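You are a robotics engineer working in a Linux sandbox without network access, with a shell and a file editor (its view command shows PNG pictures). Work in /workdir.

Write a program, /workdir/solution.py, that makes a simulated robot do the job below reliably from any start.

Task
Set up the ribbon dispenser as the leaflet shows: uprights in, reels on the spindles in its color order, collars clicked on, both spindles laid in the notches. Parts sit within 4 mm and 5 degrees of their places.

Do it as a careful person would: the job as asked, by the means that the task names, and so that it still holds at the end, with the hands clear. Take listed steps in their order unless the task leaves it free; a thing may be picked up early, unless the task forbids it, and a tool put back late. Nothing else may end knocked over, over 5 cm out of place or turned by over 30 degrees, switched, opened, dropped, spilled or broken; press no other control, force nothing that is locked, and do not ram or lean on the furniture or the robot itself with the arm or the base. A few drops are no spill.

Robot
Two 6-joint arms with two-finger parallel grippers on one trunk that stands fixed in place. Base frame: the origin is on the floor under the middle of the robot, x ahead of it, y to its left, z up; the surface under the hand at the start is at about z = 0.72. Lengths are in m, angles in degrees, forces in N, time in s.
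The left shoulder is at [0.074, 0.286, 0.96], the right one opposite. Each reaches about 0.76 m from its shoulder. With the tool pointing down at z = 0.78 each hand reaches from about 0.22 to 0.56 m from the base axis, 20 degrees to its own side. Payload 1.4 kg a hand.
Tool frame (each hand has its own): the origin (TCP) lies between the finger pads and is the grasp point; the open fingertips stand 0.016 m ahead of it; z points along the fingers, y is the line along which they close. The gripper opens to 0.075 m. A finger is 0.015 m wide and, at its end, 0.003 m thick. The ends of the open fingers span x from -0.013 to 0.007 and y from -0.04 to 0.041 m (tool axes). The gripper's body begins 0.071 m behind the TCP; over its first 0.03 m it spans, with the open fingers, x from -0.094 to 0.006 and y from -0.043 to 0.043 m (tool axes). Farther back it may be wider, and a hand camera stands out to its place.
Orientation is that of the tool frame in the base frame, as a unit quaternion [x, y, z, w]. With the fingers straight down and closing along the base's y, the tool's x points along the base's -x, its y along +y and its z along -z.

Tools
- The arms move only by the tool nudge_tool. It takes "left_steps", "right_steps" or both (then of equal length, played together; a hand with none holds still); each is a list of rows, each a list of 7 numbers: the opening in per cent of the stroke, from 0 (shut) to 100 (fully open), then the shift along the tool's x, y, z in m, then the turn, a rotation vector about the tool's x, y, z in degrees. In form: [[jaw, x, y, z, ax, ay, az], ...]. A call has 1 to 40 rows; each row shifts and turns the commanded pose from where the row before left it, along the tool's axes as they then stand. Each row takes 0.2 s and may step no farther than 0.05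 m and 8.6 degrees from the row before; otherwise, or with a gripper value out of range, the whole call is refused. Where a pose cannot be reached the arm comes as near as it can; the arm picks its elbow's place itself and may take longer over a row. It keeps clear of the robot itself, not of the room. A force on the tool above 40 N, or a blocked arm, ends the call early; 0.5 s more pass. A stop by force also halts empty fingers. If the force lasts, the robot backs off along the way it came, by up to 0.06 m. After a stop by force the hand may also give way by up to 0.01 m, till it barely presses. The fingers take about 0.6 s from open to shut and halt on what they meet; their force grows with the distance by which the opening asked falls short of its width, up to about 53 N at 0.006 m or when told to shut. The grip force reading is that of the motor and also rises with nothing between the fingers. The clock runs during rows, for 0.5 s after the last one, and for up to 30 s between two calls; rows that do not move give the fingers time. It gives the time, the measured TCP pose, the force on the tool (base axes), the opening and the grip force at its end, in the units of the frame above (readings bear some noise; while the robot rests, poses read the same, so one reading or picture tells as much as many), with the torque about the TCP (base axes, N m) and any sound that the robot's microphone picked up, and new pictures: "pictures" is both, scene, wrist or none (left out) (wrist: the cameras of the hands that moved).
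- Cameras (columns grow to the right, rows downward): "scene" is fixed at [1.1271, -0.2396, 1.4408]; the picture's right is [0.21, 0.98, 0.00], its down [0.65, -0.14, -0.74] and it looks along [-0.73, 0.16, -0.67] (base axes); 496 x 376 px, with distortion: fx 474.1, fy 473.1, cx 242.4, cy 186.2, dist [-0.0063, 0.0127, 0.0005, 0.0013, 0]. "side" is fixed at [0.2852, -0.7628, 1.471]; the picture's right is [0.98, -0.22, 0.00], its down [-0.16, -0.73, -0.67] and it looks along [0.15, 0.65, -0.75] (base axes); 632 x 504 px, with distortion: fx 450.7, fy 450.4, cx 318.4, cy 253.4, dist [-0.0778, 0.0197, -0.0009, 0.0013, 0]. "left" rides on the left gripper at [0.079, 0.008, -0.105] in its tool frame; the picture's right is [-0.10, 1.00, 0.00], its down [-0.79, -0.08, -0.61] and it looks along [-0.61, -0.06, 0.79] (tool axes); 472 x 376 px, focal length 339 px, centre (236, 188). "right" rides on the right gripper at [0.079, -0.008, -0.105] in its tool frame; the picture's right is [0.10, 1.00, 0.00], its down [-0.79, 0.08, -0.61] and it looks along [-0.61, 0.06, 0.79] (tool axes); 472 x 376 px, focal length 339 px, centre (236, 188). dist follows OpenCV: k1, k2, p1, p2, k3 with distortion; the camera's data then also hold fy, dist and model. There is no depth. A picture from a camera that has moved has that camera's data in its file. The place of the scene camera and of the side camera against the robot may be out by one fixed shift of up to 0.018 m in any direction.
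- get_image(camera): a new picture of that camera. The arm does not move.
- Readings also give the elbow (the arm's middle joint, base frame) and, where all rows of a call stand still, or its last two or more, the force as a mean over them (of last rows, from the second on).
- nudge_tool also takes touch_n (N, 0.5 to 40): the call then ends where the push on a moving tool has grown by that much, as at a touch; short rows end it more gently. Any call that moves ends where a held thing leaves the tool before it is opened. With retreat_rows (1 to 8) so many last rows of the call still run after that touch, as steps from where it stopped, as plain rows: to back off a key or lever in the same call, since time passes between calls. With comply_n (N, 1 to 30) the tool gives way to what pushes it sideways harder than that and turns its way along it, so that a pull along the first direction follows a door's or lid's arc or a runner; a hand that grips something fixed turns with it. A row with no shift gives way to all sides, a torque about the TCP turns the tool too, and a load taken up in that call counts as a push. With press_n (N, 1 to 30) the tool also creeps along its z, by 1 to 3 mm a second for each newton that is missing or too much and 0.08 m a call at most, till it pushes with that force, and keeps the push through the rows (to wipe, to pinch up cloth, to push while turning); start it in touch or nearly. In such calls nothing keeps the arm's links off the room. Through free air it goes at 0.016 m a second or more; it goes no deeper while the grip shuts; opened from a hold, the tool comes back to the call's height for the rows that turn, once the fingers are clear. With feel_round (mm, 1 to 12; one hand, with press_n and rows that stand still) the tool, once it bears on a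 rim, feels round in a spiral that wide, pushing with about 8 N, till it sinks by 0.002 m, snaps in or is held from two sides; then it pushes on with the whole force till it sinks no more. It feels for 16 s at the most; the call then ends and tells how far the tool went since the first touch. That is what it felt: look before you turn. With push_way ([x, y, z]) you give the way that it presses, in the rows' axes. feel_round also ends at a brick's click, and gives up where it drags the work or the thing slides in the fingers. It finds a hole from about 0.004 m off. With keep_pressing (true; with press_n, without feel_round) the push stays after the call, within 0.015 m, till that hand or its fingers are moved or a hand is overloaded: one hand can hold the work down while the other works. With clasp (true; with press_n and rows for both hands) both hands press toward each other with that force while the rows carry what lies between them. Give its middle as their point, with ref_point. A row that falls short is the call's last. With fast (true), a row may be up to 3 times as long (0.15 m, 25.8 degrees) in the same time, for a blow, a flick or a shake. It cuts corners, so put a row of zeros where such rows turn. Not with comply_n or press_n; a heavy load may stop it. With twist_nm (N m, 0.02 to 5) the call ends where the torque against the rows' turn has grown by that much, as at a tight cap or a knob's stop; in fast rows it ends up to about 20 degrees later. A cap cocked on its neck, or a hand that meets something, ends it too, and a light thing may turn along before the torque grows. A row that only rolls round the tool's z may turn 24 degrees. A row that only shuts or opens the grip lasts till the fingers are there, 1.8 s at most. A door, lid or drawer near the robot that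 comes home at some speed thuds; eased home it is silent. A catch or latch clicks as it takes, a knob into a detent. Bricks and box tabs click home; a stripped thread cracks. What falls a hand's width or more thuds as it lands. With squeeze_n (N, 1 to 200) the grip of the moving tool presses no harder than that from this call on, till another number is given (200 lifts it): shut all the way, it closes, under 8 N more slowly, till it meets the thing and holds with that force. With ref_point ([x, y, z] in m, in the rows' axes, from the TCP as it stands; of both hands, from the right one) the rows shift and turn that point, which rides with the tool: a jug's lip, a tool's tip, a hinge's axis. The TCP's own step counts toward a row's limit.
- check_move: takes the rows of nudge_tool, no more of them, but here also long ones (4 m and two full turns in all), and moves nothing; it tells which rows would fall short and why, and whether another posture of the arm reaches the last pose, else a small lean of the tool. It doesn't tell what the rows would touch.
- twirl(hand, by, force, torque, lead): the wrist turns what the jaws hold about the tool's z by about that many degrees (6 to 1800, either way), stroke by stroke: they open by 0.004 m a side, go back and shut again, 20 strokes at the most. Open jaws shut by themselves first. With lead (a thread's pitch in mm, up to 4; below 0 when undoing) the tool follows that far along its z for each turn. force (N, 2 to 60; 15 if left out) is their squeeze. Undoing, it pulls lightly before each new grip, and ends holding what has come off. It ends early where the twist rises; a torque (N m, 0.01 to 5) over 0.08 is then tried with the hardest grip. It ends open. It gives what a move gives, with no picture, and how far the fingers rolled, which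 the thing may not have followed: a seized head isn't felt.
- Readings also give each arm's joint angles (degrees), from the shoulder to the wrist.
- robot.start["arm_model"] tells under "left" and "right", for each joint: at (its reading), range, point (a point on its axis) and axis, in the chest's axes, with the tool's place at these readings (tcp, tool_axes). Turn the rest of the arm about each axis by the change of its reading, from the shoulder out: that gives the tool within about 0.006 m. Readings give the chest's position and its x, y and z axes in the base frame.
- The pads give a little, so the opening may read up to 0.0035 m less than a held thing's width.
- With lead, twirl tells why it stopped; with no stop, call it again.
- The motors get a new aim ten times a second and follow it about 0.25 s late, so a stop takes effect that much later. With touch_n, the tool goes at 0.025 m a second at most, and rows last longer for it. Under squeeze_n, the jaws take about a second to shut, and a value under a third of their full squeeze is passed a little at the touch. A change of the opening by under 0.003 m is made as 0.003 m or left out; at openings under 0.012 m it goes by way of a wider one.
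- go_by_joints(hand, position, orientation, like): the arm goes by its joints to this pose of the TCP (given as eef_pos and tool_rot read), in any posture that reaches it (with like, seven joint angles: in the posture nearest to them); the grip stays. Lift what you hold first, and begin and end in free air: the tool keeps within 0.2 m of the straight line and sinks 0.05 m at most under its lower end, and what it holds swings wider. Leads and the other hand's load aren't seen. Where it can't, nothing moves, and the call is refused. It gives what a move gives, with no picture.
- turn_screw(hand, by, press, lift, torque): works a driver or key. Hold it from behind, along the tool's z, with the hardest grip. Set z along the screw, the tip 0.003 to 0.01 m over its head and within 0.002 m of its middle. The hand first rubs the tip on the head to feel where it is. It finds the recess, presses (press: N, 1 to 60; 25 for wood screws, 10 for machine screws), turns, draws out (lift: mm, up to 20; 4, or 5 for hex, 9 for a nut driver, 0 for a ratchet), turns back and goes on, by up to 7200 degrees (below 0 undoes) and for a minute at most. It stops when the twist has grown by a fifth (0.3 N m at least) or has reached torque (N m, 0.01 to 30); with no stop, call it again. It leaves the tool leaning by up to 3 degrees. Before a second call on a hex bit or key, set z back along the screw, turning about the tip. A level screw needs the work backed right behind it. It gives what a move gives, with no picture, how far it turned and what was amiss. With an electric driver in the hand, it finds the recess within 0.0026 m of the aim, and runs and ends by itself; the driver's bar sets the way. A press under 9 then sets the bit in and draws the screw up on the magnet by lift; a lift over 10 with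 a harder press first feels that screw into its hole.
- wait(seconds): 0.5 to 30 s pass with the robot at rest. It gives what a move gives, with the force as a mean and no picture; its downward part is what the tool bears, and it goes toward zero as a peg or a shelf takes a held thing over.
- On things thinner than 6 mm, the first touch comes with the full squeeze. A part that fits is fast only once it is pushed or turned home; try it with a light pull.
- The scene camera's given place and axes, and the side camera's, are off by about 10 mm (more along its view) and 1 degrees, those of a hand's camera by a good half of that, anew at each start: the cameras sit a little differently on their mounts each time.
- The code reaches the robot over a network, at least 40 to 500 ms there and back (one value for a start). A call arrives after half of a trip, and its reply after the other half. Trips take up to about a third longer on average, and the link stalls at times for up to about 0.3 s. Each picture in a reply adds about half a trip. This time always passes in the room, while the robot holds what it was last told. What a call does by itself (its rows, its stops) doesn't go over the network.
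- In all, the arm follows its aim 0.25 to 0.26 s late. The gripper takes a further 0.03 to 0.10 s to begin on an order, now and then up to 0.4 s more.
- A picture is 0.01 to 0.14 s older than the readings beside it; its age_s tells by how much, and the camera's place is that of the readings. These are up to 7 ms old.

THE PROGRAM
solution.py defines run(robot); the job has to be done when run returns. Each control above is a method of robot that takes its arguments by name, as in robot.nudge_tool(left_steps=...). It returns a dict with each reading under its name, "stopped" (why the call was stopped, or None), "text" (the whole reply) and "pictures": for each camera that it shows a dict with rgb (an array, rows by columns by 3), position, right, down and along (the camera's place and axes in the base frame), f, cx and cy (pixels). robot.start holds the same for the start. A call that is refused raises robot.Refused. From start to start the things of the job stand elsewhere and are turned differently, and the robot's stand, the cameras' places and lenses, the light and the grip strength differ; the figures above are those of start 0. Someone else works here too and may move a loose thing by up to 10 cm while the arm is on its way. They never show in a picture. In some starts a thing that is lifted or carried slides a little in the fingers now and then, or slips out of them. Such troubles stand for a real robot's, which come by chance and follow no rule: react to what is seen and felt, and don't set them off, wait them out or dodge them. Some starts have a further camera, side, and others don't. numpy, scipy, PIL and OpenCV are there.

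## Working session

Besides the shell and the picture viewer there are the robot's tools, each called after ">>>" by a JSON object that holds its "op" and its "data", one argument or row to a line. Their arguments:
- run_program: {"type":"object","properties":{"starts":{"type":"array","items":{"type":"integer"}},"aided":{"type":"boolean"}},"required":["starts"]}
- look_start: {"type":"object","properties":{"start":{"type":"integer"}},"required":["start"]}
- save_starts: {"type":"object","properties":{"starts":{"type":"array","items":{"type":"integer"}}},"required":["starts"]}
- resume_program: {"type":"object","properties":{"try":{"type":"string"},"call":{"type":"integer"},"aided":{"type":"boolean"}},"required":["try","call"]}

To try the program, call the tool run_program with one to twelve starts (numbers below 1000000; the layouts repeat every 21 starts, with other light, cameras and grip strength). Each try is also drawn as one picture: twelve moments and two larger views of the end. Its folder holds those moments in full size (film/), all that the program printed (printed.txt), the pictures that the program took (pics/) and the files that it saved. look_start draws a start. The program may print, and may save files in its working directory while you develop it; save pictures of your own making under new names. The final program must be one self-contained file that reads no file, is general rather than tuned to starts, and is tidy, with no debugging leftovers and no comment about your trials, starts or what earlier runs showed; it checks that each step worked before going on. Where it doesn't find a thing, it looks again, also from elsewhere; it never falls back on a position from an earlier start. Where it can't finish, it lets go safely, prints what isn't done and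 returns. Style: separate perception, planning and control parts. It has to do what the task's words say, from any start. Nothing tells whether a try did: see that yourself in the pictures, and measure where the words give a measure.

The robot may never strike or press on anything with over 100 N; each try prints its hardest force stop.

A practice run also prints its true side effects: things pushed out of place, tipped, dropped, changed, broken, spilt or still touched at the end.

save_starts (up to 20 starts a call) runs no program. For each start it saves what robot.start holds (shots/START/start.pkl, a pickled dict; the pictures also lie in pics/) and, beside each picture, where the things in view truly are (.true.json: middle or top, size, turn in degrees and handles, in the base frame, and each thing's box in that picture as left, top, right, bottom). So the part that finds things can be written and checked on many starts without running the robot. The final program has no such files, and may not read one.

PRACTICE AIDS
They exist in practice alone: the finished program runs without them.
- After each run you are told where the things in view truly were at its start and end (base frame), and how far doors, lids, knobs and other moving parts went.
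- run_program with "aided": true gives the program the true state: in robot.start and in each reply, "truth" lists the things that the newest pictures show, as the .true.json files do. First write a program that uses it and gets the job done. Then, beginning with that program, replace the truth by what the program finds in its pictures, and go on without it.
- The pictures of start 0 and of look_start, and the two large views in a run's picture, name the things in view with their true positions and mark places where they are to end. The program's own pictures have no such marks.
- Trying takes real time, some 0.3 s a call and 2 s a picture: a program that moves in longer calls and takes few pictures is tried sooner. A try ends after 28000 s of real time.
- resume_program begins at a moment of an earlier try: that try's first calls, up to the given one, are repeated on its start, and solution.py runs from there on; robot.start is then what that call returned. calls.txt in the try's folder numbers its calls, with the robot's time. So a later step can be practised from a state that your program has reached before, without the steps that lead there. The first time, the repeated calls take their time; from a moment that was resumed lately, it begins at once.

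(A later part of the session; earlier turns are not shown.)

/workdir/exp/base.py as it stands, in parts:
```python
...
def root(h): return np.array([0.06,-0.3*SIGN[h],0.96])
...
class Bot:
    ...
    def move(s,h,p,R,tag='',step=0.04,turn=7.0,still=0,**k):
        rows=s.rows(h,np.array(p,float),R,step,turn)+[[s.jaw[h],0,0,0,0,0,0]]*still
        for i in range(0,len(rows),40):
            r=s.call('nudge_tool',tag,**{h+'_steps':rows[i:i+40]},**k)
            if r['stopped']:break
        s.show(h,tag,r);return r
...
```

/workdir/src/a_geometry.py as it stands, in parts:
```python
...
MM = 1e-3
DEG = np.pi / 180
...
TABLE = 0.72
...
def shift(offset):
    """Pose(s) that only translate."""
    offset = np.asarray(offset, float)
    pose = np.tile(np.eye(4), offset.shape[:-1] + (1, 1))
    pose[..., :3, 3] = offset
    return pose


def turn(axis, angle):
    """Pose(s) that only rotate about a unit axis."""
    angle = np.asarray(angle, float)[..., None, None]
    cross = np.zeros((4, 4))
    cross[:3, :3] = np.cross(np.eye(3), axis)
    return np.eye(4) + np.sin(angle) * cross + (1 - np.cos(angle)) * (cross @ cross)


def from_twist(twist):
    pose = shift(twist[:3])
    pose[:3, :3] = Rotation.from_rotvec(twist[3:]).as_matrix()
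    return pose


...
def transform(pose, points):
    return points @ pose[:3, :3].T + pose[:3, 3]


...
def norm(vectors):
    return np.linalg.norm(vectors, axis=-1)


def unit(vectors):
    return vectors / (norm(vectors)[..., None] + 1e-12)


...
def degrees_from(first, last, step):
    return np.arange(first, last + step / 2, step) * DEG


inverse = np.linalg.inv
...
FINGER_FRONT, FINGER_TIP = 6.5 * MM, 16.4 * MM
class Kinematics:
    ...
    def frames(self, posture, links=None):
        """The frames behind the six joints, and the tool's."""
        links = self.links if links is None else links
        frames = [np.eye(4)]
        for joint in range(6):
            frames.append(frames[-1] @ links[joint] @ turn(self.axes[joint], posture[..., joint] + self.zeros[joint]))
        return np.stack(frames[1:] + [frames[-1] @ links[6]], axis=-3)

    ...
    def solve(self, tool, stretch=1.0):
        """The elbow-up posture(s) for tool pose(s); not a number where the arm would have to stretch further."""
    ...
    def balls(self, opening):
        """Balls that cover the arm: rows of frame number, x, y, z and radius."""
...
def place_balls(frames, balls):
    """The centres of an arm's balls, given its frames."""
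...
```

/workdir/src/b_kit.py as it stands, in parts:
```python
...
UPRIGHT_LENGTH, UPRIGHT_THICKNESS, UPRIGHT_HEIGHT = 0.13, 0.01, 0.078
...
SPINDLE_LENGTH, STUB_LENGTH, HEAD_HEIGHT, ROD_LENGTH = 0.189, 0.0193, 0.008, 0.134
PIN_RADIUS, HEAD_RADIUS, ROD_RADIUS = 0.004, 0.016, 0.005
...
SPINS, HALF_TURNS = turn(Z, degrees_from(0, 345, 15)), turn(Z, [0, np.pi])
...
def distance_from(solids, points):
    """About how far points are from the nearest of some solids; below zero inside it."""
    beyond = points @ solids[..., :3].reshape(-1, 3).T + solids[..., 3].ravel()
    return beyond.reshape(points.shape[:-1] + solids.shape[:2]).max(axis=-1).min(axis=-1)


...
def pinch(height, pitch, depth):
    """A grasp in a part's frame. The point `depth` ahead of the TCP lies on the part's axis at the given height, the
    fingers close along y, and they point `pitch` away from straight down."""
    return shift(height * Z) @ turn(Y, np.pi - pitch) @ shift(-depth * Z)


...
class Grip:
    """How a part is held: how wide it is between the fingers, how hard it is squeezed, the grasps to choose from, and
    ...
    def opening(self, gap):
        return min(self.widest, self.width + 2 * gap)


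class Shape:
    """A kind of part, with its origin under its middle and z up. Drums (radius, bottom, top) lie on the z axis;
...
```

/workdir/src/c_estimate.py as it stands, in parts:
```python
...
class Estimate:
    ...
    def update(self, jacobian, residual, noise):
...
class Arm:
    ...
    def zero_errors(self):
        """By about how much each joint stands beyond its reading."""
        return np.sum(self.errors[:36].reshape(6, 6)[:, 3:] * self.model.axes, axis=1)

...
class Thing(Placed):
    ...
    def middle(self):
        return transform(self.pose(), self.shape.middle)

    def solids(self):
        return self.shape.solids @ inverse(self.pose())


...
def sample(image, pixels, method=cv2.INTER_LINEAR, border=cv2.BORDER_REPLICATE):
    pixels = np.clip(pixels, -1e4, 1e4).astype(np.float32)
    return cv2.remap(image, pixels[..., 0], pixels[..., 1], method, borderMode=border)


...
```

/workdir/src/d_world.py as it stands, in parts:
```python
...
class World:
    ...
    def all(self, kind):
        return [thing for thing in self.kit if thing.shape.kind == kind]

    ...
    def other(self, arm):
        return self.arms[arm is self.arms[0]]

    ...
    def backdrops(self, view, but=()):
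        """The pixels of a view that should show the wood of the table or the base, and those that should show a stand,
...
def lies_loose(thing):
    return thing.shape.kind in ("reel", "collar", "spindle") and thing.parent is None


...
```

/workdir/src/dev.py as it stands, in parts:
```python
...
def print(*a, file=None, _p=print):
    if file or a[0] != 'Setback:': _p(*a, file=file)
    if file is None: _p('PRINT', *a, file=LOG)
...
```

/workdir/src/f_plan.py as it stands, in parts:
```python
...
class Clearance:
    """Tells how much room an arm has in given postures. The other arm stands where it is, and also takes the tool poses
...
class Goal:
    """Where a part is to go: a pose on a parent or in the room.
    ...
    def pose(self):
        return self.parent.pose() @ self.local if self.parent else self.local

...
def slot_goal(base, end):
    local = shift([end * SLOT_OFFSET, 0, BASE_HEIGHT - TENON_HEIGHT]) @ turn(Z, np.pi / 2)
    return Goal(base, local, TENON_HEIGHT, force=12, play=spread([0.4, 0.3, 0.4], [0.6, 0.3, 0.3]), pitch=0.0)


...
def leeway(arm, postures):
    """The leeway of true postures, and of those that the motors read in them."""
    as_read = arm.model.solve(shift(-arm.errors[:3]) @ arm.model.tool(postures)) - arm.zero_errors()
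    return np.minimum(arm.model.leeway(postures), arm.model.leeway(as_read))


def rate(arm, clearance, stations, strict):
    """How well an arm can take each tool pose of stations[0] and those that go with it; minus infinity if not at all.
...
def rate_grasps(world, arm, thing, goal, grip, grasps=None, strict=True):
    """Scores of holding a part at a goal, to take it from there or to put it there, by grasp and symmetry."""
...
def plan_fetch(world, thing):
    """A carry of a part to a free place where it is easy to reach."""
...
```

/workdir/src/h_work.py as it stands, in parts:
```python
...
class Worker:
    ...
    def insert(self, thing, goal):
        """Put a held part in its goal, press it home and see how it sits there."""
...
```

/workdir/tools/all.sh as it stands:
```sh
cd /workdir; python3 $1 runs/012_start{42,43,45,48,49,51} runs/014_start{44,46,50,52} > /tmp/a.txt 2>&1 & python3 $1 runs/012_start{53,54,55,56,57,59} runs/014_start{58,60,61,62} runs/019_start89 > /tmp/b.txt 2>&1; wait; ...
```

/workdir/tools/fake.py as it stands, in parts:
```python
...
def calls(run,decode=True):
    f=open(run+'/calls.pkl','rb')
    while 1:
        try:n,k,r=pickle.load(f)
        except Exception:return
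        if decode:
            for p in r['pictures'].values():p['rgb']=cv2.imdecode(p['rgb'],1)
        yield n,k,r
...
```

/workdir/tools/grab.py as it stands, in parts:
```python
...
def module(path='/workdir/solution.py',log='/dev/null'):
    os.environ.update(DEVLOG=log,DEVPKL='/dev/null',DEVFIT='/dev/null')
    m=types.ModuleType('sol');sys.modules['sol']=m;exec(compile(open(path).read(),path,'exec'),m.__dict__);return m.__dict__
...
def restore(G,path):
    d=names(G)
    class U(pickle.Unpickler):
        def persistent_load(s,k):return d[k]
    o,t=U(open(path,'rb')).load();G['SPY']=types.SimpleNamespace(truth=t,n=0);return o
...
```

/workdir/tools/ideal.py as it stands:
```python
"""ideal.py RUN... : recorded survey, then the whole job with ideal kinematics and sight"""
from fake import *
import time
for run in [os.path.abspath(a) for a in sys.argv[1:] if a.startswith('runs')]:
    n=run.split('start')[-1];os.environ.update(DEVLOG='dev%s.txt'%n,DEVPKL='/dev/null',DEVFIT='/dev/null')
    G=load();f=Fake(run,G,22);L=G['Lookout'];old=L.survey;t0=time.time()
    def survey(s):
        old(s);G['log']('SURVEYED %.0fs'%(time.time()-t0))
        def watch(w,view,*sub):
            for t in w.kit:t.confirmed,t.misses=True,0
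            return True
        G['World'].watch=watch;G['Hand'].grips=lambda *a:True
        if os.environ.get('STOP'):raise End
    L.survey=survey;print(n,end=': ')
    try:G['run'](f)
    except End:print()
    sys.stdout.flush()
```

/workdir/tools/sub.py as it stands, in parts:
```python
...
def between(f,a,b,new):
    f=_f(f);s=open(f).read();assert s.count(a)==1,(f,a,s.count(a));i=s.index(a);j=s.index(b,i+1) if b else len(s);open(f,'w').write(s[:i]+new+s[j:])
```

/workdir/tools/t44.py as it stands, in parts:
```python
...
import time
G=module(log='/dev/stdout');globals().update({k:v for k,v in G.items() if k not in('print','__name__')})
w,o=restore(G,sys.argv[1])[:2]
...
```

```bash
cd /workdir && grep "EVID spindle\|PLAN\|PRINT" /tmp/fk/dev42.txt | cut -c1-110| head -14; echo; grep "PLAN\|PRINT" /tmp/fk/dev53.txt | cut -c1-110 | head -5; echo; grep "PLAN\|PRINT" /tmp/fk/dev43.txt | cut -c1-110 | head -8; echo;  grep "PLAN\|PRINT" /tmp/fk/dev48.txt | cut -c1-110 | head -8; for n in 42 43 44 45 46 48 49 50 51 52 53 54 55 56 57 58 59 60 61 62 89; do echo -n "$n: "; sed '/SURVEYED/q' /tmp/fk/dev$n.txt | grep "EVID stand" | grep -o "\] [01]\.[0-9]*" | tr -d ']\n'; echo; done
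```

```text
  EVID spindle [421.  143.4 821.4] 0.20 
  EVID spindle [420.9 143.5 821.4] 0.19 
  EVID spindle [644.8 111.  730.8] 0.95 err[-2.2  2.  -0.2] tilt94/93
  EVID spindle [421.  143.4 821.4] 0.22 
  EVID spindle [420.9 143.5 821.4] 0.20 
  EVID spindle [359.2  54.8 733.4] 0.90 err[-1.8 -1.2  2.4] tilt94/95
PRINT Setback: the spindle cannot be brought to its place
PRINT Setback: the spindle cannot be brought to its place
PRINT Setback: the spindle cannot be brought to its place
PRINT Setback: the spindle cannot be brought to its place
PRINT Stopped, because the spindle cannot be brought to its place. Not done: uprights in; reels on the spindle

  PLAN collar w31 at [614.6 -66.3 726. ] -0.07 0.1s right pitch 40 h20 [280. -10. 720.]
  PLAN upright w10 at [231.6 209.4 765. ] -0.13 0.1s right pitch 20 h60 direct
PRINT Setback: the upright cannot be brought to its place
PRINT Setback: the upright cannot be brought to its place
PRINT Setback: the upright cannot be brought to its place

  PLAN upright w10 at [290.1 237.7 765. ] -0.30 0.1s right pitch 30 h60 direct
  PLAN upright w10 at [334.3 234.  765. ] -0.43 0.1s left pitch 30 h60 direct
  PLAN spindle w10 at [420.2 122.1 730.9] -0.33 0.3s left pitch -60 h73 direct
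  PLAN orange reel w58 at [ 445.1 -304.2  733. ] -0.80 0.4s right pitch 44 h20 direct
  PLAN yellow reel w58 at [346.6 -72.6 733. ] -0.00 0.4s left pitch 36 h20 direct
  PLAN green reel w58 at [ 279.2 -182.6  733. ] -0.00 0.3s left pitch 36 h20 direct
  PLAN teal reel w58 at [282.7 107.5 733. ] -0.04 0.3s left pitch 24 h21 direct
  PLAN blue reel w58 at [ 314.9 -357.1  732.9] -0.55 0.1s right pitch 44 h20 direct

  PLAN spindle w10 at [681.5 157.2 734.1] -0.73 0.1s left pitch -60 h73 [373.  -91.4 738. ]
  PLAN collar w0 at [714.2   2.  726. ] -2.47 4.1s right pitch 49 h19 [661.1 -51.1 720. ]
  PLAN upright w10 at [352.  325.7 765. ] -0.74 0.1s left pitch 40 h60 direct
  PLAN upright w10 at [393.5 338.3 765. ] -0.23 0.0s left pitch 20 h60 direct
  PLAN spindle w10 at [586.4 378.  732.6] -0.99 0.8s left pitch 100 h49 [400. 254. 738.]
  PLAN spindle w10 at [400.  160.  730.9] -0.24 0.3s left pitch 70 h88 direct
  PLAN orange reel w58 at [ 512.2 -196.1  733. ] -0.66 0.3s right pitch 8 h20 [370. 100. 720.]
  PLAN orange reel w58 at [370. 100. 733.] -0.06 0.2s left pitch 44 h20 direct
42:  0.96 0.96
43:  0.93 0.93
44:  0.94 0.94
45:  0.94 0.95
46:  0.98 0.98
48:  0.91 0.93
49:  0.94 0.96
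50:  0.99 0.99
51:  0.97 0.86
52:  0.97 0.97
53:  0.91 0.92
54:  0.92 0.95
55:  0.96 0.96
56:  0.96 0.97
57:  0.94 0.95
58:  0.97 0.97
59:  0.91 0.91
60:  0.89 0.88
61:  0.95 0.95
62:  0.96 0.96
89:  0.90 0.94
```

```bash
cd /workdir && ./ed <<'E'
sub('e','''            telling = sample(view.open * np.any(self.world.backdrops(view), axis=0), pixels, cv2.INTER_NEAREST,
                             cv2.BORDER_CONSTANT)
''','''            wood, stands = self.world.backdrops(view)
            telling = sample(view.open * (wood | (stands & (tone != "stand"))), pixels, cv2.INTER_NEAREST, cv2.BORDER_CONSTANT)
''')
sub('d','''        self.bare, self.distances = bare & (heights == 0), depth * self.CELL''','''        self.bare, self.distances = ndimage.binary_closing(bare, np.ones((1, 25))) & (heights == 0), depth * self.CELL''')
E
sed -i "s/G\['World'\].watch=watch;/G['World'].watch=watch;p=G['Worker'].push;G['Worker'].push=lambda w,m:(p(w,m),setattr(w.hands[m.arm],'snaps',w.hands[m.arm].snaps+1));/" tools/ideal.py; time bash tools/all.sh tools/ideal.py | cut -c1-90
```

```text
2487 solution.py
Still running in the background as job /tmp/bash_jobs.1000/f2bd4599bb15 (pid 6946).
```

```bash
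cat /tmp/bash_jobs.1000/f2bd4599bb15/stdout; cd /workdir; cat tools/snap.py; cat tools/grab.py | head -40
```

```text
2487 solution.py
54: Stopped, because the spindle cannot be brought to its place. Not done: uprights in; re
56: Stopped, because the upright cannot be brought to its place. Not done: uprights in; re
"""snap.py RUN... : pickles the world after the recorded survey to /tmp/w/N.pkl"""
from grab import *
os.makedirs('/tmp/w',exist_ok=True)
for run in [a for a in sys.argv[1:] if a.startswith('runs')]:
    n=run.split('start')[-1];G=module();f=Fake(run,G,22);L=G['Lookout'];old=L.survey
    def survey(s):
        old(s);save(G,s.world,'/tmp/w/%d.pkl'%(int(n)%21));raise End
    L.survey=survey
    try:G['run'](f)
    except End:pass
"""grab.py RUN FUNC N OUT: replays RUN with its own code; pickles the args of the first call of FUNC (or Class.method) at/after robot call N (N=x: first that raises)"""
from fake import *
import types
NAMED=['BASE','STAND','UPRIGHT','COLLAR','SPINDLE','REEL','WHITE_REEL','RACK']
def module(path='/workdir/solution.py',log='/dev/null'):
    os.environ.update(DEVLOG=log,DEVPKL='/dev/null',DEVFIT='/dev/null')
    m=types.ModuleType('sol');sys.modules['sol']=m;exec(compile(open(path).read(),path,'exec'),m.__dict__);return m.__dict__
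def names(G):
    d={'FULL':G['FULL_SPINDLE_GRIP']}
    for n in NAMED:
        d[n]=G[n];d.update({n+'.g%d'%i:g for i,g in enumerate(G[n].grips)})
        if G[n].grips:d[n+'.g']=G[n].grips
    return d
def save(G,o,path):
    ids={id(v):k for k,v in names(G).items()}
    class P(pickle.Pickler):
        def persistent_id(s,x):return ids.get(id(x))
    P(open(path,'wb')).dump((o,G['SPY'].truth))
def restore(G,path):
    d=names(G)
    class U(pickle.Unpickler):
        def persistent_load(s,k):return d[k]
    o,t=U(open(path,'rb')).load();G['SPY']=types.SimpleNamespace(truth=t,n=0);return o
if __name__=='__main__':
    run,func,n,out=sys.argv[1:5];G=module(run+'/solution.py');f=Fake(run,G,1e9,True)
    c,_,name=func.rpartition('.');old=getattr(G[c],name) if c else G[name]
    def g(*a,**k):
        keep=[getattr(x,'world',x) if type(x).__name__ in('Worker','Lookout','Hand') else x for x in a]
        if n!='x' and G['SPY'].n>=int(n):save(G,keep,out);print('saved at',G['SPY'].n);raise End
        try:return old(*a,**k)
        except G['Failure']:
            if n=='x':save(G,keep,out);print('saved at',G['SPY'].n);raise End
            raise
    setattr(G[c],name,g) if c else G.update({name:g})
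    try:G['run'](f)
    except End:pass
```

```bash
cd /workdir && (python3 tools/snap.py runs/012_start54 & python3 tools/snap.py runs/012_start56; wait) && python3 - <<'E'
import sys;sys.path.insert(0,'tools')
from fake import *
ims=[]
for r in ('runs/012_start54','runs/012_start56'):
    s=next(calls(r))[2];ims.append(cv2.resize(s['pictures']['scene']['rgb'],(750,570)))
cv2.imwrite('v/a.jpg',np.hstack(ims)[...,::-1])
E
cat > tools/t45.py <<'E'
from grab import *
G=module(log='/dev/stdout');globals().update({k:v for k,v in G.items() if k not in('print','__name__')})
ims=[]
for n in sys.argv[1:]:
    w=restore(G,'/tmp/w/%s.pkl'%n if n.isdigit() else n);w=w[0] if isinstance(w,list) else w
    S=700;im=np.full((int(.95*S),int(1.1*S),3),255,np.uint8);px=lambda p:np.c_[(.55-p[...,1])*S,(.95-p[...,0])*S].astype(np.int32)
    h=(w.room.distances<0).sum(axis=2)
    for p,v in zip(px(w.room.floor.reshape(-1,3)),h.ravel()):
        if v:cv2.circle(im,tuple(map(int,p)),4,(int(230-7*v),)*3,-1)
    for t in w.things:
        P=px(transform(t.pose(),t.shape.fixed_edges[:,:3]));cv2.polylines(im,[cv2.convexHull(P)],True,(200,0,0),1);cv2.putText(im,t.name[:3],tuple(map(int,P.mean(0)-[12,0])),0,.4,(0,0,0))
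    for a in w.arms:cv2.circle(im,tuple(map(int,px(a.model.root[None])[0])),8,(0,0,255),-1)
    ims.append(im)
cv2.imwrite('/workdir/v/b.jpg',np.hstack(ims))
E
python3 tools/t45.py 12 14
```

```text
(no output)
```

View /workdir/v/a.jpg

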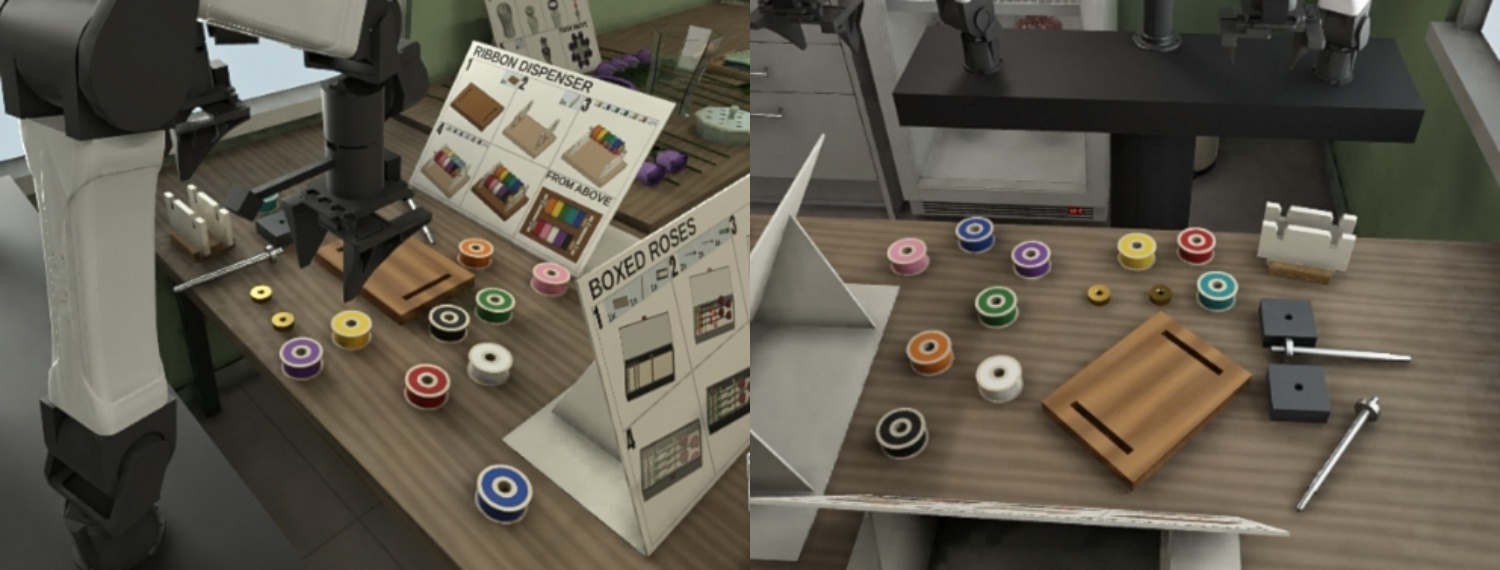

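View /workdir/v/b.jpg

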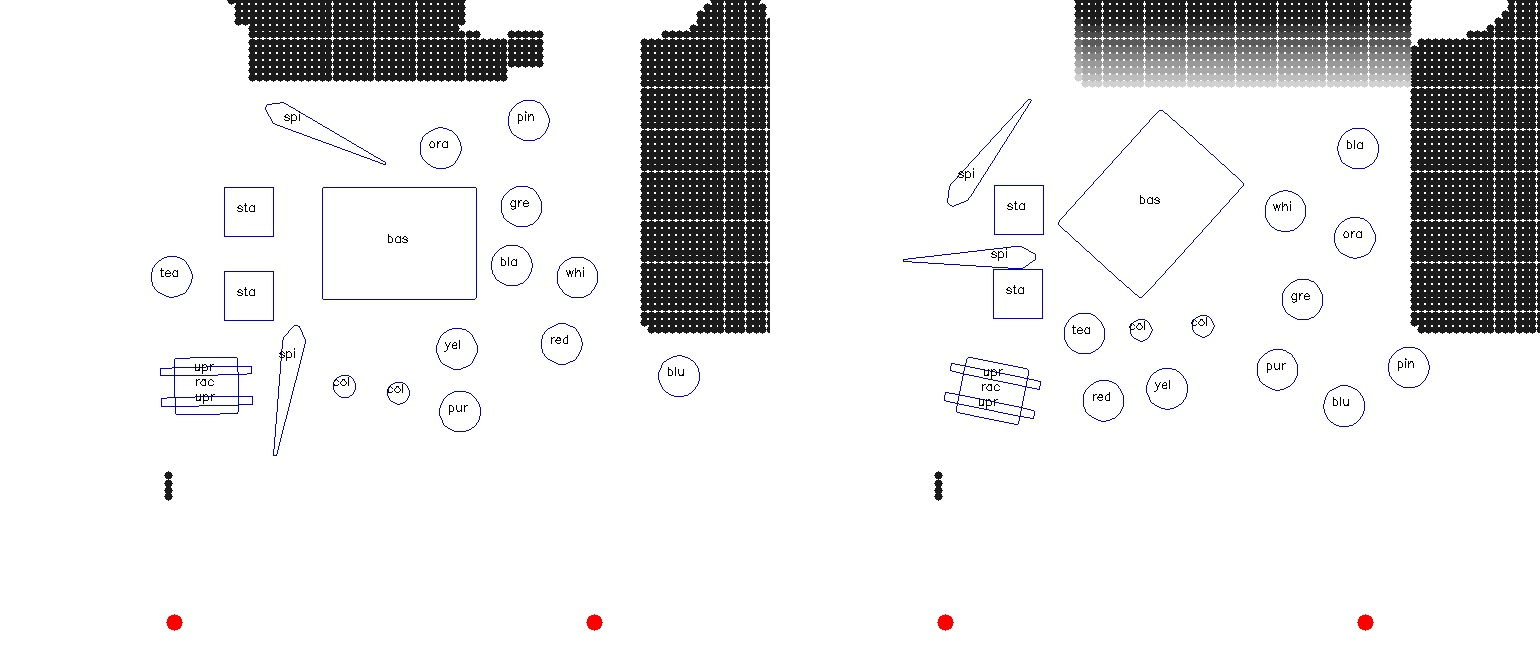

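```bash
cd /workdir && ./ed <<'E'
sub('b','''    by_notches = Grip(''','''    by_end = Grip(UPRIGHT_THICKNESS, 200, [shift(-outer * X) @ pinch(floor - 0.01, pitch, 0)
                                           for pitch in degrees_from(40, 80, 10)], drawback=1.5)
    by_notches = Grip(''')
sub('b','[by_faces, by_notches]','[by_faces, by_end, by_notches]')
between('b','    across = pinch(STUB','    return Shape("spindle"','''    across = pinch(STUB_LENGTH + HEAD_HEIGHT / 2, np.pi / 2, ROD_RADIUS + 1 * MM) @ turn(Z, np.pi / 2)
    askew = [across @ turn(X, skew) @ side @ shift(-FINGER_TIP * Z) for side in HALF_TURNS for skew in degrees_from(-24, 24, 8)]
    by_rod, by_head = Grip(2 * ROD_RADIUS, 200, grasps), Grip(HEAD_HEIGHT, 200, askew, drawback=3.0)
''')
sub('b','''def low_grasps(''','''def squared(grasp):
    """What becomes of a grasp as the closing fingertips turn the part square to them."""
    skew = np.cross(Y, np.round(grasp[:3, 1]) @ grasp[:3, :3])
    return grasp @ shift(FINGER_TIP * Z) @ from_twist(np.r_[0, 0, 0, skew]) @ shift(-FINGER_TIP * Z)


def low_grasps(''')
sub('h','inverse(move.grasp), spread','inverse(squared(move.grasp)), spread')
E
(python3 tools/ideal.py runs/012_start54 & python3 tools/ideal.py runs/012_start56; wait) | cut -c1-100;  for n in 54 56; do grep "PLAN\|PRINT" /tmp/fk/dev$n.txt | grep -v "reel w58.*direct" | cut -c1-100 | uniq; done
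```

```text
2496 solution.py
56: Stopped, because the upright cannot be brought to its place. Not done: uprights in; reels on the
54: Stopped, because the spindle cannot be brought to its place. Not done: uprights in; reels on the
  PLAN green reel w58 at [ 654.7 -195.3  733. ] -0.00 3.6s right pitch 32 h21 [450.  10. 720.]
  PLAN orange reel w0 at [738.2 -79.6 733. ] -2.51 3.7s right pitch 57 h32 [ 699.4 -224.5  720. ]
PRINT Setback: the spindle cannot be brought to its place
PRINT Stopped, because the spindle cannot be brought to its place. Not done: uprights in; reels on t
  PLAN black reel w0 at [ 737.7 -290.3  732.9] -0.59 4.8s right pitch 49 h33 [ 708.7 -282.5  719.9]
PRINT Setback: the upright cannot be brought to its place
PRINT Stopped, because the upright cannot be brought to its place. Not done: uprights in; reels on t
```

```bash
cd /workdir && sed -n '/^FINGER_TIP\|^STROKE\|^UPPER/,$p' src/a_geometry.py
```

```text
STROKE = 0.075
SHOULDER_OFFSET, UPPER_ARM, FOREARM, WRIST = 0.02, 0.264, 0.2523, 0.074
ELBOW_CRANK = 13.755 * DEG
TOOL_OFFSET = np.array([0.044, 0.0, 0.1663])
# Boxes round the pedestal, the beam that carries the arms and the mast.
TRUNK = (((-0.1, -0.09, 0.0), (0.09, 0.09, 0.8)), ((-0.1, -0.44, 0.785), (0.16, 0.44, 0.856)),
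         ((-0.1, -0.05, 0.8), (0.01, 0.05, 2.0)))

# The outline of the finger on the tool's +y side as its hand's camera sees it: up the back, over the tip and down the
# far edge of the pad. y counts from the pad.
FINGER_OUTLINE = np.array([[6.56, 25.45, -55.98], [6.24, 7.47, -12.21], [6.27, 2.85, 13.66], [6.22, 0.43, 16.43],
                           [-7.36, -0.29, 13.13], [-57.9, 2.55, -45.05]]) * MM
# Cross-sections of a finger: z, least x, thickness. The greatest x is FINGER_FRONT all the way.
FINGER_SECTIONS = np.array([[16, -7, 2.8], [8, -12, 4], [0, -19, 5.4], [-12, -29, 7.5], [-24, -40, 12.5],
                            [-38, -52, 18], [-50, -70, 23], [-58, -92, 26], [-72, -92, 26]]) * MM
FINGER_FRONT, FINGER_TIP = 6.5 * MM, 16.4 * MM


class Kinematics:
    """The nominal geometry of one arm. A posture is its six moving joints; most methods take stacks of them."""

    def __init__(self, hand, start):
        model = start["arm_model"][hand]
        self.side = 1.0 if hand == "right" else -1.0
        self.root = np.array(start["chest position"]) + np.r_[model["point"][0][:2], 0.0]
        self.low, self.high = np.delete(model["range"], 2, axis=0).T * DEG
        self.axes = np.array([self.side * Z, Y, Y, Y, self.side * X, self.side * Z])
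        self.zeros = np.array([0, 0, -ELBOW_CRANK, ELBOW_CRANK, -np.pi / 2, 0])
        self.links = shift([self.root, SHOULDER_OFFSET * X, UPPER_ARM * Z, FOREARM * Z, WRIST * Z, 0 * Z, TOOL_OFFSET])

    def frames(self, posture, links=None):
        """The frames behind the six joints, and the tool's."""
        links = self.links if links is None else links
        frames = [np.eye(4)]
        for joint in range(6):
            frames.append(frames[-1] @ links[joint] @ turn(self.axes[joint], posture[..., joint] + self.zeros[joint]))
        return np.stack(frames[1:] + [frames[-1] @ links[6]], axis=-3)

    def tool(self, posture):
        return self.frames(posture)[..., 6, :, :]

    def solve(self, tool, stretch=1.0):
        """The elbow-up posture(s) for tool pose(s); not a number where the arm would have to stretch further."""
        axes = tool[..., :3, :3]
        wrist = tool[..., :3, 3] - axes @ TOOL_OFFSET - self.root
        bearing = np.arctan2(wrist[..., 1], wrist[..., 0])
        rest = turn(Z, -bearing)[..., :3, :3] @ axes
        pitch = np.arctan2(rest[..., 0, 2], rest[..., 2, 2]) % (2 * np.pi)
        yaw = -np.arcsin(np.clip(rest[..., 1, 2], -1, 1))
        roll = np.arctan2(rest[..., 1, 0], rest[..., 1, 1])
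        out = norm(wrist[..., :2]) - SHOULDER_OFFSET - WRIST * np.sin(pitch)
        up = wrist[..., 2] - WRIST * np.cos(pitch)
        cosine = (out ** 2 + up ** 2 - UPPER_ARM ** 2 - FOREARM ** 2) / (2 * UPPER_ARM * FOREARM)
        bend = np.arccos(np.clip(cosine, -1, 1))
        shoulder = np.arctan2(out, up) - np.arctan2(FOREARM * np.sin(bend), UPPER_ARM + FOREARM * np.cos(bend))
        elbow = bend + ELBOW_CRANK
        posture = np.stack([self.side * bearing, shoulder, elbow, pitch - shoulder - elbow,
                            np.pi / 2 + self.side * yaw, self.side * roll], axis=-1)
        return np.where((np.abs(cosine) < stretch)[..., None], posture, np.nan)

    def leeway(self, posture):
        """How far a posture is from the joints' stops and from those where the arm loses a freedom."""
        low = np.maximum(self.low, np.array([-100, -55, 24, -88, 10, -118]) * DEG)
        high = np.minimum(self.high, np.array([100, 110, 165, 88, 170, 118]) * DEG)
        return np.nan_to_num(np.minimum(posture - low, high - posture).min(axis=-1), nan=-1.0)

    def gravity(self, frames):
        """The torque of the arm's own weight about each joint, roughly."""
        masses = ((1, 1.4, UPPER_ARM / 2 * Z), (2, 1.0, FOREARM / 2 * Z), (3, 0.5, np.array([-0.04, 0, 0.06])),
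                  (4, 0.4, 0 * Z), (5, 0.7, np.array([0.006, 0, 0.08])))
        torques = np.zeros(6)
        for link, mass, middle in masses:
            levers = transform(frames[link], middle) - frames[:link + 1, :3, 3]
            axes = np.einsum("jab,jb->ja", frames[:link + 1, :3, :3], self.axes[:link + 1])
            torques[:link + 1] += np.sum(np.cross(levers, -9.81 * mass * Z) * axes, axis=1)
        return torques

    def balls(self, opening):
        """Balls that cover the arm: rows of frame number, x, y, z and radius."""
        rows = [[0, 0, 0, -0.06, 0.045]] + [[1, 0, 0, z, 0.042] for z in np.linspace(0, UPPER_ARM, 7)]
        rows += [[2, -0.058 * (1 - t), 0, FOREARM * t, 0.04] for t in np.linspace(0, 1, 7)]
        rows += [[3, -0.02, 0, 0.035, 0.033], [3, -0.066, 0, 0.07, 0.041], [4, 0, 0, 0, 0.035], [4, 0, 0, 0.03, 0.033]]
        rows += [[6, -0.044, 0, -0.11, 0.033], [6, -0.08, 0, -0.105, 0.021], [6, 0.09, -0.009 * self.side, -0.118, 0.021]]
        rows += [[6, x, -0.005 * self.side, -0.125, 0.011] for x in np.linspace(-0.005, 0.06, 5)]
        rows += [[6, x, y, -0.081, 0.013] for x in np.linspace(-0.083, -0.005, 5) for y in np.linspace(-0.04, 0.04, 5)]
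        for z, back, thickness in FINGER_SECTIONS:
            radius = thickness / 2
            count = int((FINGER_FRONT - back) / max(0.8 * thickness, 0.007)) + 2
            rows += [[6, x, sign * (opening / 2 + radius), min(z, FINGER_TIP - radius), radius] for sign in (-1, 1)
                     for x in np.linspace(back + radius, FINGER_FRONT - radius, count)]
        return np.array(rows)


def trunk_distance(points):
    return np.min([norm(np.maximum(np.maximum(low - points, points - high), 0)) for low, high in TRUNK], axis=0)


def place_balls(frames, balls):
    """The centres of an arm's balls, given its frames."""
    centres = np.empty(frames.shape[:-3] + (len(balls), 3))
    for link in np.unique(balls[:, 0]).astype(int):
        frame, mine = frames[..., link, :3, :], balls[:, 0] == link
        centres[..., mine, :] = balls[mine, 1:4] @ frame[..., :3].swapaxes(-1, -2) + frame[..., None, :, 3]
    return centres
```

```bash
cd /workdir && cat > tools/t46.py <<'E'
from grab import *
G=module(log='/dev/stdout');globals().update({k:v for k,v in G.items() if k not in('print','__name__')})
def show(w,t,goal,grips=None):
  for arm in w.arms:
    for grip in grips or t.grips:
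        tools=goal.pose()@t.shape.symmetries@grip.grasps[:,None]
        c=Clearance(w,arm,grip.opening(goal.gap),[t],alone=True);P=arm.model.solve(tools);L=leeway(arm,P)/DEG
        R=np.full(L.shape,-99.);R[L>-8]=c(P[L>-8])*1e3;j=np.argmax(np.minimum(R,L),1);i=np.arange(len(j))
        print(arm.hand,'w%d'%(grip.width*1e3),' '.join('%d:%d/%d'%(k,a,b) for k,a,b in zip(i,L[i,j],R[i,j]) if b>-20),'best %.1f'%rate_grasps(w,arm,t,goal,grip).max())
w=restore(G,'/tmp/w/14.pkl');u=w.all('upright');b=w.all('base')[0];print(w.arms[0].model.root,w.arms[0].errors[:3],w.arms[0].zero_errors()/DEG,w.arms[1].zero_errors()/DEG)
for e in(1,-1):print(slot_goal(b,e).pose()[:3,3]*1e3);show(w,u[0],slot_goal(b,e))
w=restore(G,'/tmp/w/12.pkl');s=max(w.all('spindle'),key=lambda s:s.middle()[0]);print(w.arms[0].zero_errors()/DEG,w.arms[1].zero_errors()/DEG);show(w,s,Goal(None,s.pose(),entry=.02))
E
python3 tools/t46.py
```

```text
[0.1 0.3 1. ] [-0. -0. -0.] [ 0.2  0.2 -0.6 -3.   1.6 -1.6] [-0.5  0.2 -1.  -1.2 -1.4  2. ]
[720.8 -50.  726. ]
left w10  best -inf
left w10  best -inf
left w65  best -inf
right w10  best -inf
right w10 2:27/-2 3:36/-16 best -inf
right w65  best -inf
[596.8  61.8 726. ]
left w10  best -inf
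left w10  best -inf
left w65 12:22/25 13:46/25 14:59/25 15:58/9 16:42/-16 best -0.5
right w10 12:32/25 13:46/12 14:46/-7 best -0.0
right w10 0:36/12 1:51/14 2:52/-2 best -0.8
right w65  best -inf
[ 0.2  0.1 -0.3 -1.   2.2 -3. ] [-0.   0.2 -0.2 -1.8  0.3 -0.7]
left w10 6:0/-10 7:11/-13 8:11/-17 16:9/-17 17:8/-11 18:10/-14 27:1/-15 28:10/-10 29:17/-11 30:16/-18 39:14/-12 40:5/-9 41:-2/-15 49:9/-16 50:14/-12 51:19/-7 52:18/-19 61:17/-14 62:11/-10 63:7/-15 71:4/-12 72:18/-10 73:22/-11 83:19/-15 84:15/-11 85:12/-16 92:-6/-17 93:10/-11 94:21/-13 95:24/-19 105:20/-15 106:18/-13 107:3/-10 114:4/-18 115:14/-15 116:23/-17 117:24/-19 127:21/-17 128:18/-14 129:9/-13 best -inf
left w8  best -inf
right w10  best -inf
right w8  best -inf
```

```bash
cd /workdir && ./ed <<'E'
sub('b','''[shift(-outer * X) @ pinch(floor - 0.01, pitch, 0)
                                           for pitch in degrees_from(40, 80, 10)]''','''[shift(-0.054 * X) @ pinch(floor + 0.008, pitch, 0)
                                           for pitch in degrees_from(40, 80, 5)]''')
E
cat > tools/t47.py <<'E'
from grab import *
G=module(log='/dev/stdout');globals().update({k:v for k,v in G.items() if k not in('print','__name__')})
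w=restore(G,'/tmp/w/12.pkl');s=max(w.all('spindle'),key=lambda s:s.middle()[0]);P=s.pose();d=np.random.default_rng(0);N=20000
n=unit(np.cross(P[:3,2],Z));n*=np.sign(n[0]);print(transform(P,np.outer([0,.0233,.189],Z))*1e3,w.arms[0].model.root*1e3)
for beyond in (.008,.014):
 for arm in w.arms:
  h=d.uniform(.035,.185,N);tip=transform(P,np.outer(h,Z))+beyond*n;b=np.arctan2(*(tip-arm.model.root)[:,[1,0]].T)
  az,ti,ro=d.uniform(-35,35,N),d.uniform(25,65,N),d.uniform(-115,115,N)
  T=shift(tip)@turn(Z,b+az*DEG)@turn(Y,(90+ti)*DEG)@turn(Z,(180+ro)*DEG)@shift(-FINGER_TIP*Z)
  q=arm.model.solve(T);L=leeway(arm,q)/DEG;c=Clearance(w,arm,0,[s],alone=True);R=np.full(N,-99.);R[L>0]=c(q[L>0])*1e3
  print(arm.hand,(L>0).sum(),(R>1.5).sum())
  for i in np.argsort(-np.minimum(R,L/2))[:4]:print('  h%d az%d tilt%d roll%d L%d R%d'%(h[i]*1e3,az[i],ti[i],ro[i],L[i],R[i]))
E
python3 tools/t47.py; python3 tools/ideal.py runs/012_start56 | cut -c1-100;  for n in 56; do grep "PLAN\|PRINT" /tmp/fk/dev$n.txt | grep -v "reel w58.*direct" | cut -c1-100 | uniq; done
```

```text
[[796.7 169.1 741. ]
 [786.7 148.1 739. ]
 [715.9  -1.  724.8]] [ 60.1 300.1 960. ]
left 1301 32
  h68 az-16 tilt28 roll-114 L11 R4
  h63 az-14 tilt28 roll-114 L11 R4
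  h99 az7 tilt32 roll109 L8 R4
  h102 az5 tilt32 roll111 L6 R4
right 136 0
  h184 az17 tilt36 roll95 L7 R-5
  h183 az-23 tilt34 roll-106 L1 R-6
  h176 az7 tilt35 roll89 L0 R-7
  h184 az0 tilt34 roll-91 L1 R-8
left 944 3
  h69 az-16 tilt28 roll-113 L4 R5
  h94 az-15 tilt31 roll-111 L2 R2
  h107 az-16 tilt31 roll-111 L5 R1
  h62 az-14 tilt27 roll-105 L8 R1
right 107 0
  h182 az14 tilt31 roll113 L4 R-9
  h181 az-10 tilt33 roll-100 L4 R-10
  h179 az-20 tilt32 roll-93 L5 R-11
  h182 az-22 tilt36 roll-85 L3 R-12
56: The dispenser is set up.
  PLAN black reel w0 at [ 737.7 -290.3  732.9] -0.59 4.3s right pitch 49 h33 [ 708.7 -282.5  719.9]
  PLAN upright w10 at [370.5 236.4 765. ] -2.43 0.6s right pitch 55 h63 direct
  PLAN upright w10 at [412.5 227.9 765. ] -0.73 0.1s right pitch 50 h60 direct
  PLAN spindle w10 at [580.2 264.8 733.1] -0.35 0.4s left pitch 70 h88 direct
  PLAN orange reel w58 at [ 610.2 -285.7  733. ] -0.63 0.4s right pitch 20 h21 [ 370. -100.  720.]
  PLAN green reel w58 at [ 522.1 -210.9  733. ] -0.60 0.7s right pitch 8 h20 [370. -10. 720.]
  PLAN spindle w10 at [732.6 235.8 733.1] -1.81 1.6s left pitch 140 h66 [437.   41.4 738. ]
  PLAN spindle w10 at [390.  -40.  730.9] -0.70 1.1s left pitch 90 h115 direct
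  PLAN pink reel w58 at [ 425.  -362.6  733. ] -0.64 0.5s right pitch 36 h20 [370.  -0. 720.]
  PLAN white reel w58 at [ 648.3 -186.2  733.1] -0.64 0.4s right pitch 32 h21 [370.  -0. 720.]
  PLAN black reel w58 at [ 708.7 -282.5  732.9] -0.64 0.3s right pitch 44 h20 [370.  -0. 720.]
  PLAN collar w31 at [478.4  19.9 726. ] -0.01 0.3s left pitch 20 h21 direct
  PLAN collar w31 at [484.2 -68.7 726. ] -0.24 0.3s left pitch 44 h20 direct
  PLAN spindle w58 at [530.4 195.2 821.4] -0.72 0.2s right pitch 80 h93 [325.7 -40.  746.4]
  PLAN spindle w58 at [420.  -40.  746.4] -0.09 0.1s left pitch 140 h91 direct
  PLAN spindle w58 at [650.3 194.9 821.4] -0.72 1.2s left pitch 80 h93 [332.9 181.6 746.4]
  PLAN spindle w58 at [380.  100.  746.4] -0.07 0.1s left pitch 140 h91 direct
PRINT The dispenser is set up.
```

```bash
cd /workdir && cat > tools/t47.py <<'E'
from grab import *
G=module(log='/dev/stdout');globals().update({k:v for k,v in G.items() if k not in('print','__name__')})
w=restore(G,'/tmp/w/12.pkl');s=max(w.all('spindle'),key=lambda s:s.middle()[0]);P=s.pose();arm=w.arms[0]
for op,lift,over in((18,0,6),(24,4,9),(24,5,8)):
  K=list(itertools.product(np.arange(40,115,7),np.r_[-120:-50:5,55:125:5],(0,5,10)))
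  g=Grip(.01,200,[turn(Z,r*DEG)@pinch(h*MM,p*DEG,FINGER_TIP-over*MM) for h,p,r in K],op*MM)
  T=shift(lift*MM*Z)@P@SPINS@g.grasps[:,None];q=arm.model.solve(T);L=leeway(arm,q)/DEG;c=Clearance(w,arm,op*MM,[s],alone=True);R=np.full(L.shape,-99.);R[L>0]=c(q[L>0])*1e3
  print(op,lift,(R>-2).sum(),(R>1.5).sum())
  for i in np.argsort(-np.minimum(R,L/2).ravel())[:5]:
    a,b=divmod(i,24);ce=place_balls(arm.model.frames(q[a,b]),c.balls);D=[(distance_from(t.solids(),ce)-c.balls[:,4],t.name) for t in w.things if t is not s]+[(ce[:,2]-TABLE+c.table_bonus-c.balls[:,4],'table')];D.sort(key=lambda d:d[0].min())
    print('  ',*K[a],'tilt%d L%d R%.1f'%(np.arcsin(-T[a,b,2,2])/DEG,L[a,b],R[a,b]),q[a,b]/DEG,*['%s %.0f %s'%(n,d.min()*1e3,(c.balls[d.argmin()]*[1,1e3,1e3,1e3,1e3]).astype(int)) for d,n in D[:2]])
E
python3 tools/t47.py
```

```text
18 0 11 0
   96 -75 5 tilt36 L0 R0.7 [ 16.7  92.2  24.5  10.7 101.3  80.5] base 1 [  6  -4  20 -50  13] table 3 [ 6  5 10 14  1]
   82 -70 5 tilt34 L0 R1.2 [ 16.9  92.4  24.4   9.7 106.4  80.4] base 1 [  6  -6  22 -58  15] table 4 [ 6  5 10 14  1]
   89 -70 5 tilt34 L2 R-0.5 [ 17.6  91.6  26.2   8.8 106.9  80.8] base -0 [  6  -5  40 -81  15] table 4 [ 6  5 10 14  1]
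   68 -70 10 tilt30 L12 R-0.6 [ 15.3  88.4  36.7  -3.6 104.2  79.9] stand -1 [  6 -44  40 -81  15] base 3 [   6   90    9 -118   23]
   96 -70 5 tilt34 L3 R-1.1 [ 18.3  90.9  27.7   8.2 107.4  81.3] base -1 [  6  -5  40 -81  15] table 3 [ 6  5 10 14  1]
24 4 14 1
   68 -70 10 tilt30 L10 R1.9 [ 15.2  89.3  34.3  -2.1 104.2  79.9] stand 2 [  6 -44  40 -81  15] base 6 [   6   90    9 -118   23]
   75 -70 10 tilt30 L11 R1.3 [ 15.9  88.8  35.5  -2.7 104.7  80.3] stand 1 [  6 -44  40 -81  15] base 5 [   6   90    9 -118   23]
   75 -75 10 tilt31 L8 R1.2 [14.4 89.7 32.9 -0.3 98.5 79.6] stand 1 [  6 -44  40 -81  15] table 5 [ 6  5 13 14  1]
   82 -70 10 tilt30 L12 R0.7 [ 16.6  88.3  36.6  -3.3 105.3  80.6] stand 1 [  6 -44  40 -81  15] base 3 [  6  -6  25 -72  15]
   82 -75 10 tilt31 L10 R0.6 [15.1 89.  34.4 -1.1 99.1 80. ] stand 1 [  6 -44  40 -81  15] table 4 [ 6  5 13 14  1]
24 5 39 6
   68 -70 10 tilt30 L11 R2.8 [ 15.3  88.5  35.5  -2.6 104.2  79.9] stand 3 [  6 -24  40 -81  15] base 7 [   6   90    9 -118   23]
   75 -70 10 tilt30 L12 R2.8 [ 15.9  88.   36.7  -3.2 104.8  80.3] stand 3 [  6 -44  40 -81  15] base 6 [   6   90    9 -118   23]
   82 -70 10 tilt30 L13 R2.2 [ 16.6  87.6  37.8  -3.7 105.3  80.6] stand 2 [  6 -44  40 -81  15] base 3 [  6  -6  25 -58  15]
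   82 -75 10 tilt31 L11 R2.2 [15.1 88.3 35.7 -1.6 99.1 80. ] stand 2 [  6 -44  40 -81  15] table 6 [ 6  5 13 14  1]
   75 -75 10 tilt31 L10 R1.7 [14.4 88.9 34.3 -0.9 98.5 79.6] stand 2 [  6 -24  40 -81  15] table 7 [ 6  5 13 14  1]
```

```bash
cd /workdir && ./ed <<'E'
between('b','def squared(','def low_grasps(','')
sub('h','inverse(squared(move.grasp)), spread','inverse(move.grasp), spread')
between('b','    across = pinch(STUB','def hook_grip','''    across = pinch(STUB_LENGTH + HEAD_HEIGHT / 2, np.pi / 2, FINGER_TIP + ROD_RADIUS + 1 * MM) @ turn(Z, np.pi / 2)
    nips = [turn(Z, spin) @ pinch(height, sign * pitch, FINGER_TIP - 6 * MM) for height in (0.055, 0.068, 0.082, 0.096)
            for sign in (1, -1) for pitch in degrees_from(60, 120, 10) for spin in degrees_from(0, 10, 5)]
    by_rod, by_head = Grip(2 * ROD_RADIUS, 200, grasps), Grip(HEAD_HEIGHT, 200, across @ HALF_TURNS, drawback=3.0)
    by_tips = Grip(2 * ROD_RADIUS, 200, nips, 2 * ROD_RADIUS + 8 * MM, LAST_RESORT)
    return Shape("spindle", edges, (), drums, [by_rod, by_head, by_tips], SPINS)


''')
sub('b','''class Grip:
''','''# The drawback of a grip that may use up the margins of room and reach.
LAST_RESORT = 5.0


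class Grip:
''')
sub('f','rate(arm, clearance, stations, strict) - grip','rate(arm, clearance, stations, strict and grip.drawback < LAST_RESORT) - grip')
sub('f','''        if not move and other is not thing and lies_loose(other) and norm(other.middle() - front) < 0.14:
            move = plan_fetch(world, other)''','''        if move.score < -LAST_RESORT and other is not thing and lies_loose(other) and norm(other.middle() - front) < 0.14:
            move = max(move, plan_fetch(world, other))''')
E
python3 tools/ideal.py runs/012_start54 | cut -c1-100;  for n in 54; do grep "PLAN\|PRINT" /tmp/fk/dev$n.txt | grep -v "reel w58.*direct" | cut -c1-100 | uniq; done
```

```text
2496 solution.py
54: The dispenser is set up.
  PLAN green reel w58 at [ 654.7 -195.3  733. ] -0.00 3.3s right pitch 32 h21 [450.  10. 720.]
  PLAN orange reel w0 at [738.2 -79.6 733. ] -2.51 3.4s right pitch 57 h32 [ 699.4 -224.5  720. ]
  PLAN spindle w10 at [756.4  84.3 733. ] -7.38 0.7s left pitch -70 h86 [504. -60. 738.]
  PLAN orange reel w58 at [ 699.4 -224.5  733. ] -0.66 4.0s right pitch 40 h20 [ 370. -190.  720.]
  PLAN pink reel w0 at [ 777.6 -205.4  733. ] -1.44 5.4s right pitch 57 h32 [ 672.6 -205.4  720. ]
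  PLAN upright w10 at [376.7 254.4 765. ] -0.83 0.2s right pitch 50 h60 direct
  PLAN upright w10 at [419.8 255.5 765. ] -0.50 0.1s left pitch 30 h60 direct
  PLAN spindle w10 at [391.7 141.7 734. ] -0.20 1.4s right pitch 70 h134 direct
  PLAN blue reel w58 at [ 412.5 -420.2  732.9] -0.60 0.8s right pitch 36 h20 [450.  10. 720.]
  PLAN spindle w10 at [410.  -60.  730.9] -0.93 8.5s right pitch -80 h51 [417.  161.4 738. ]
  PLAN spindle w10 at [370.   80.  730.9] -0.30 1.4s left pitch 60 h120 direct
  PLAN red reel w58 at [ 458.6 -252.5  733. ] -0.65 0.6s right pitch 8 h20 [450.  10. 720.]
  PLAN pink reel w58 at [ 672.6 -205.4  733. ] -0.65 0.4s right pitch 36 h20 [450.  10. 720.]
  PLAN white reel w58 at [ 553.8 -275.   733.1] -0.64 0.5s right pitch 8 h20 [450.  10. 720.]
  PLAN black reel w58 at [ 570.7 -181.1  733. ] -0.61 0.6s right pitch 36 h20 [360. -80. 720.]
  PLAN collar w31 at [388.5 -19.7 726. ] -0.01 0.4s left pitch 20 h21 direct
  PLAN collar w31 at [398.1  57.6 726. ] -0.18 0.4s left pitch 40 h20 direct
  PLAN spindle w58 at [527.5 194.5 821.4] -0.74 0.2s right pitch 80 h93 [325.7  -0.  746.4]
  PLAN spindle w58 at [420.   -0.  746.4] -0.09 0.1s left pitch 110 h92 direct
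  PLAN spindle w58 at [647.5 194.7 821.4] -0.17 0.1s left pitch 80 h93 direct
PRINT The dispenser is set up.
```

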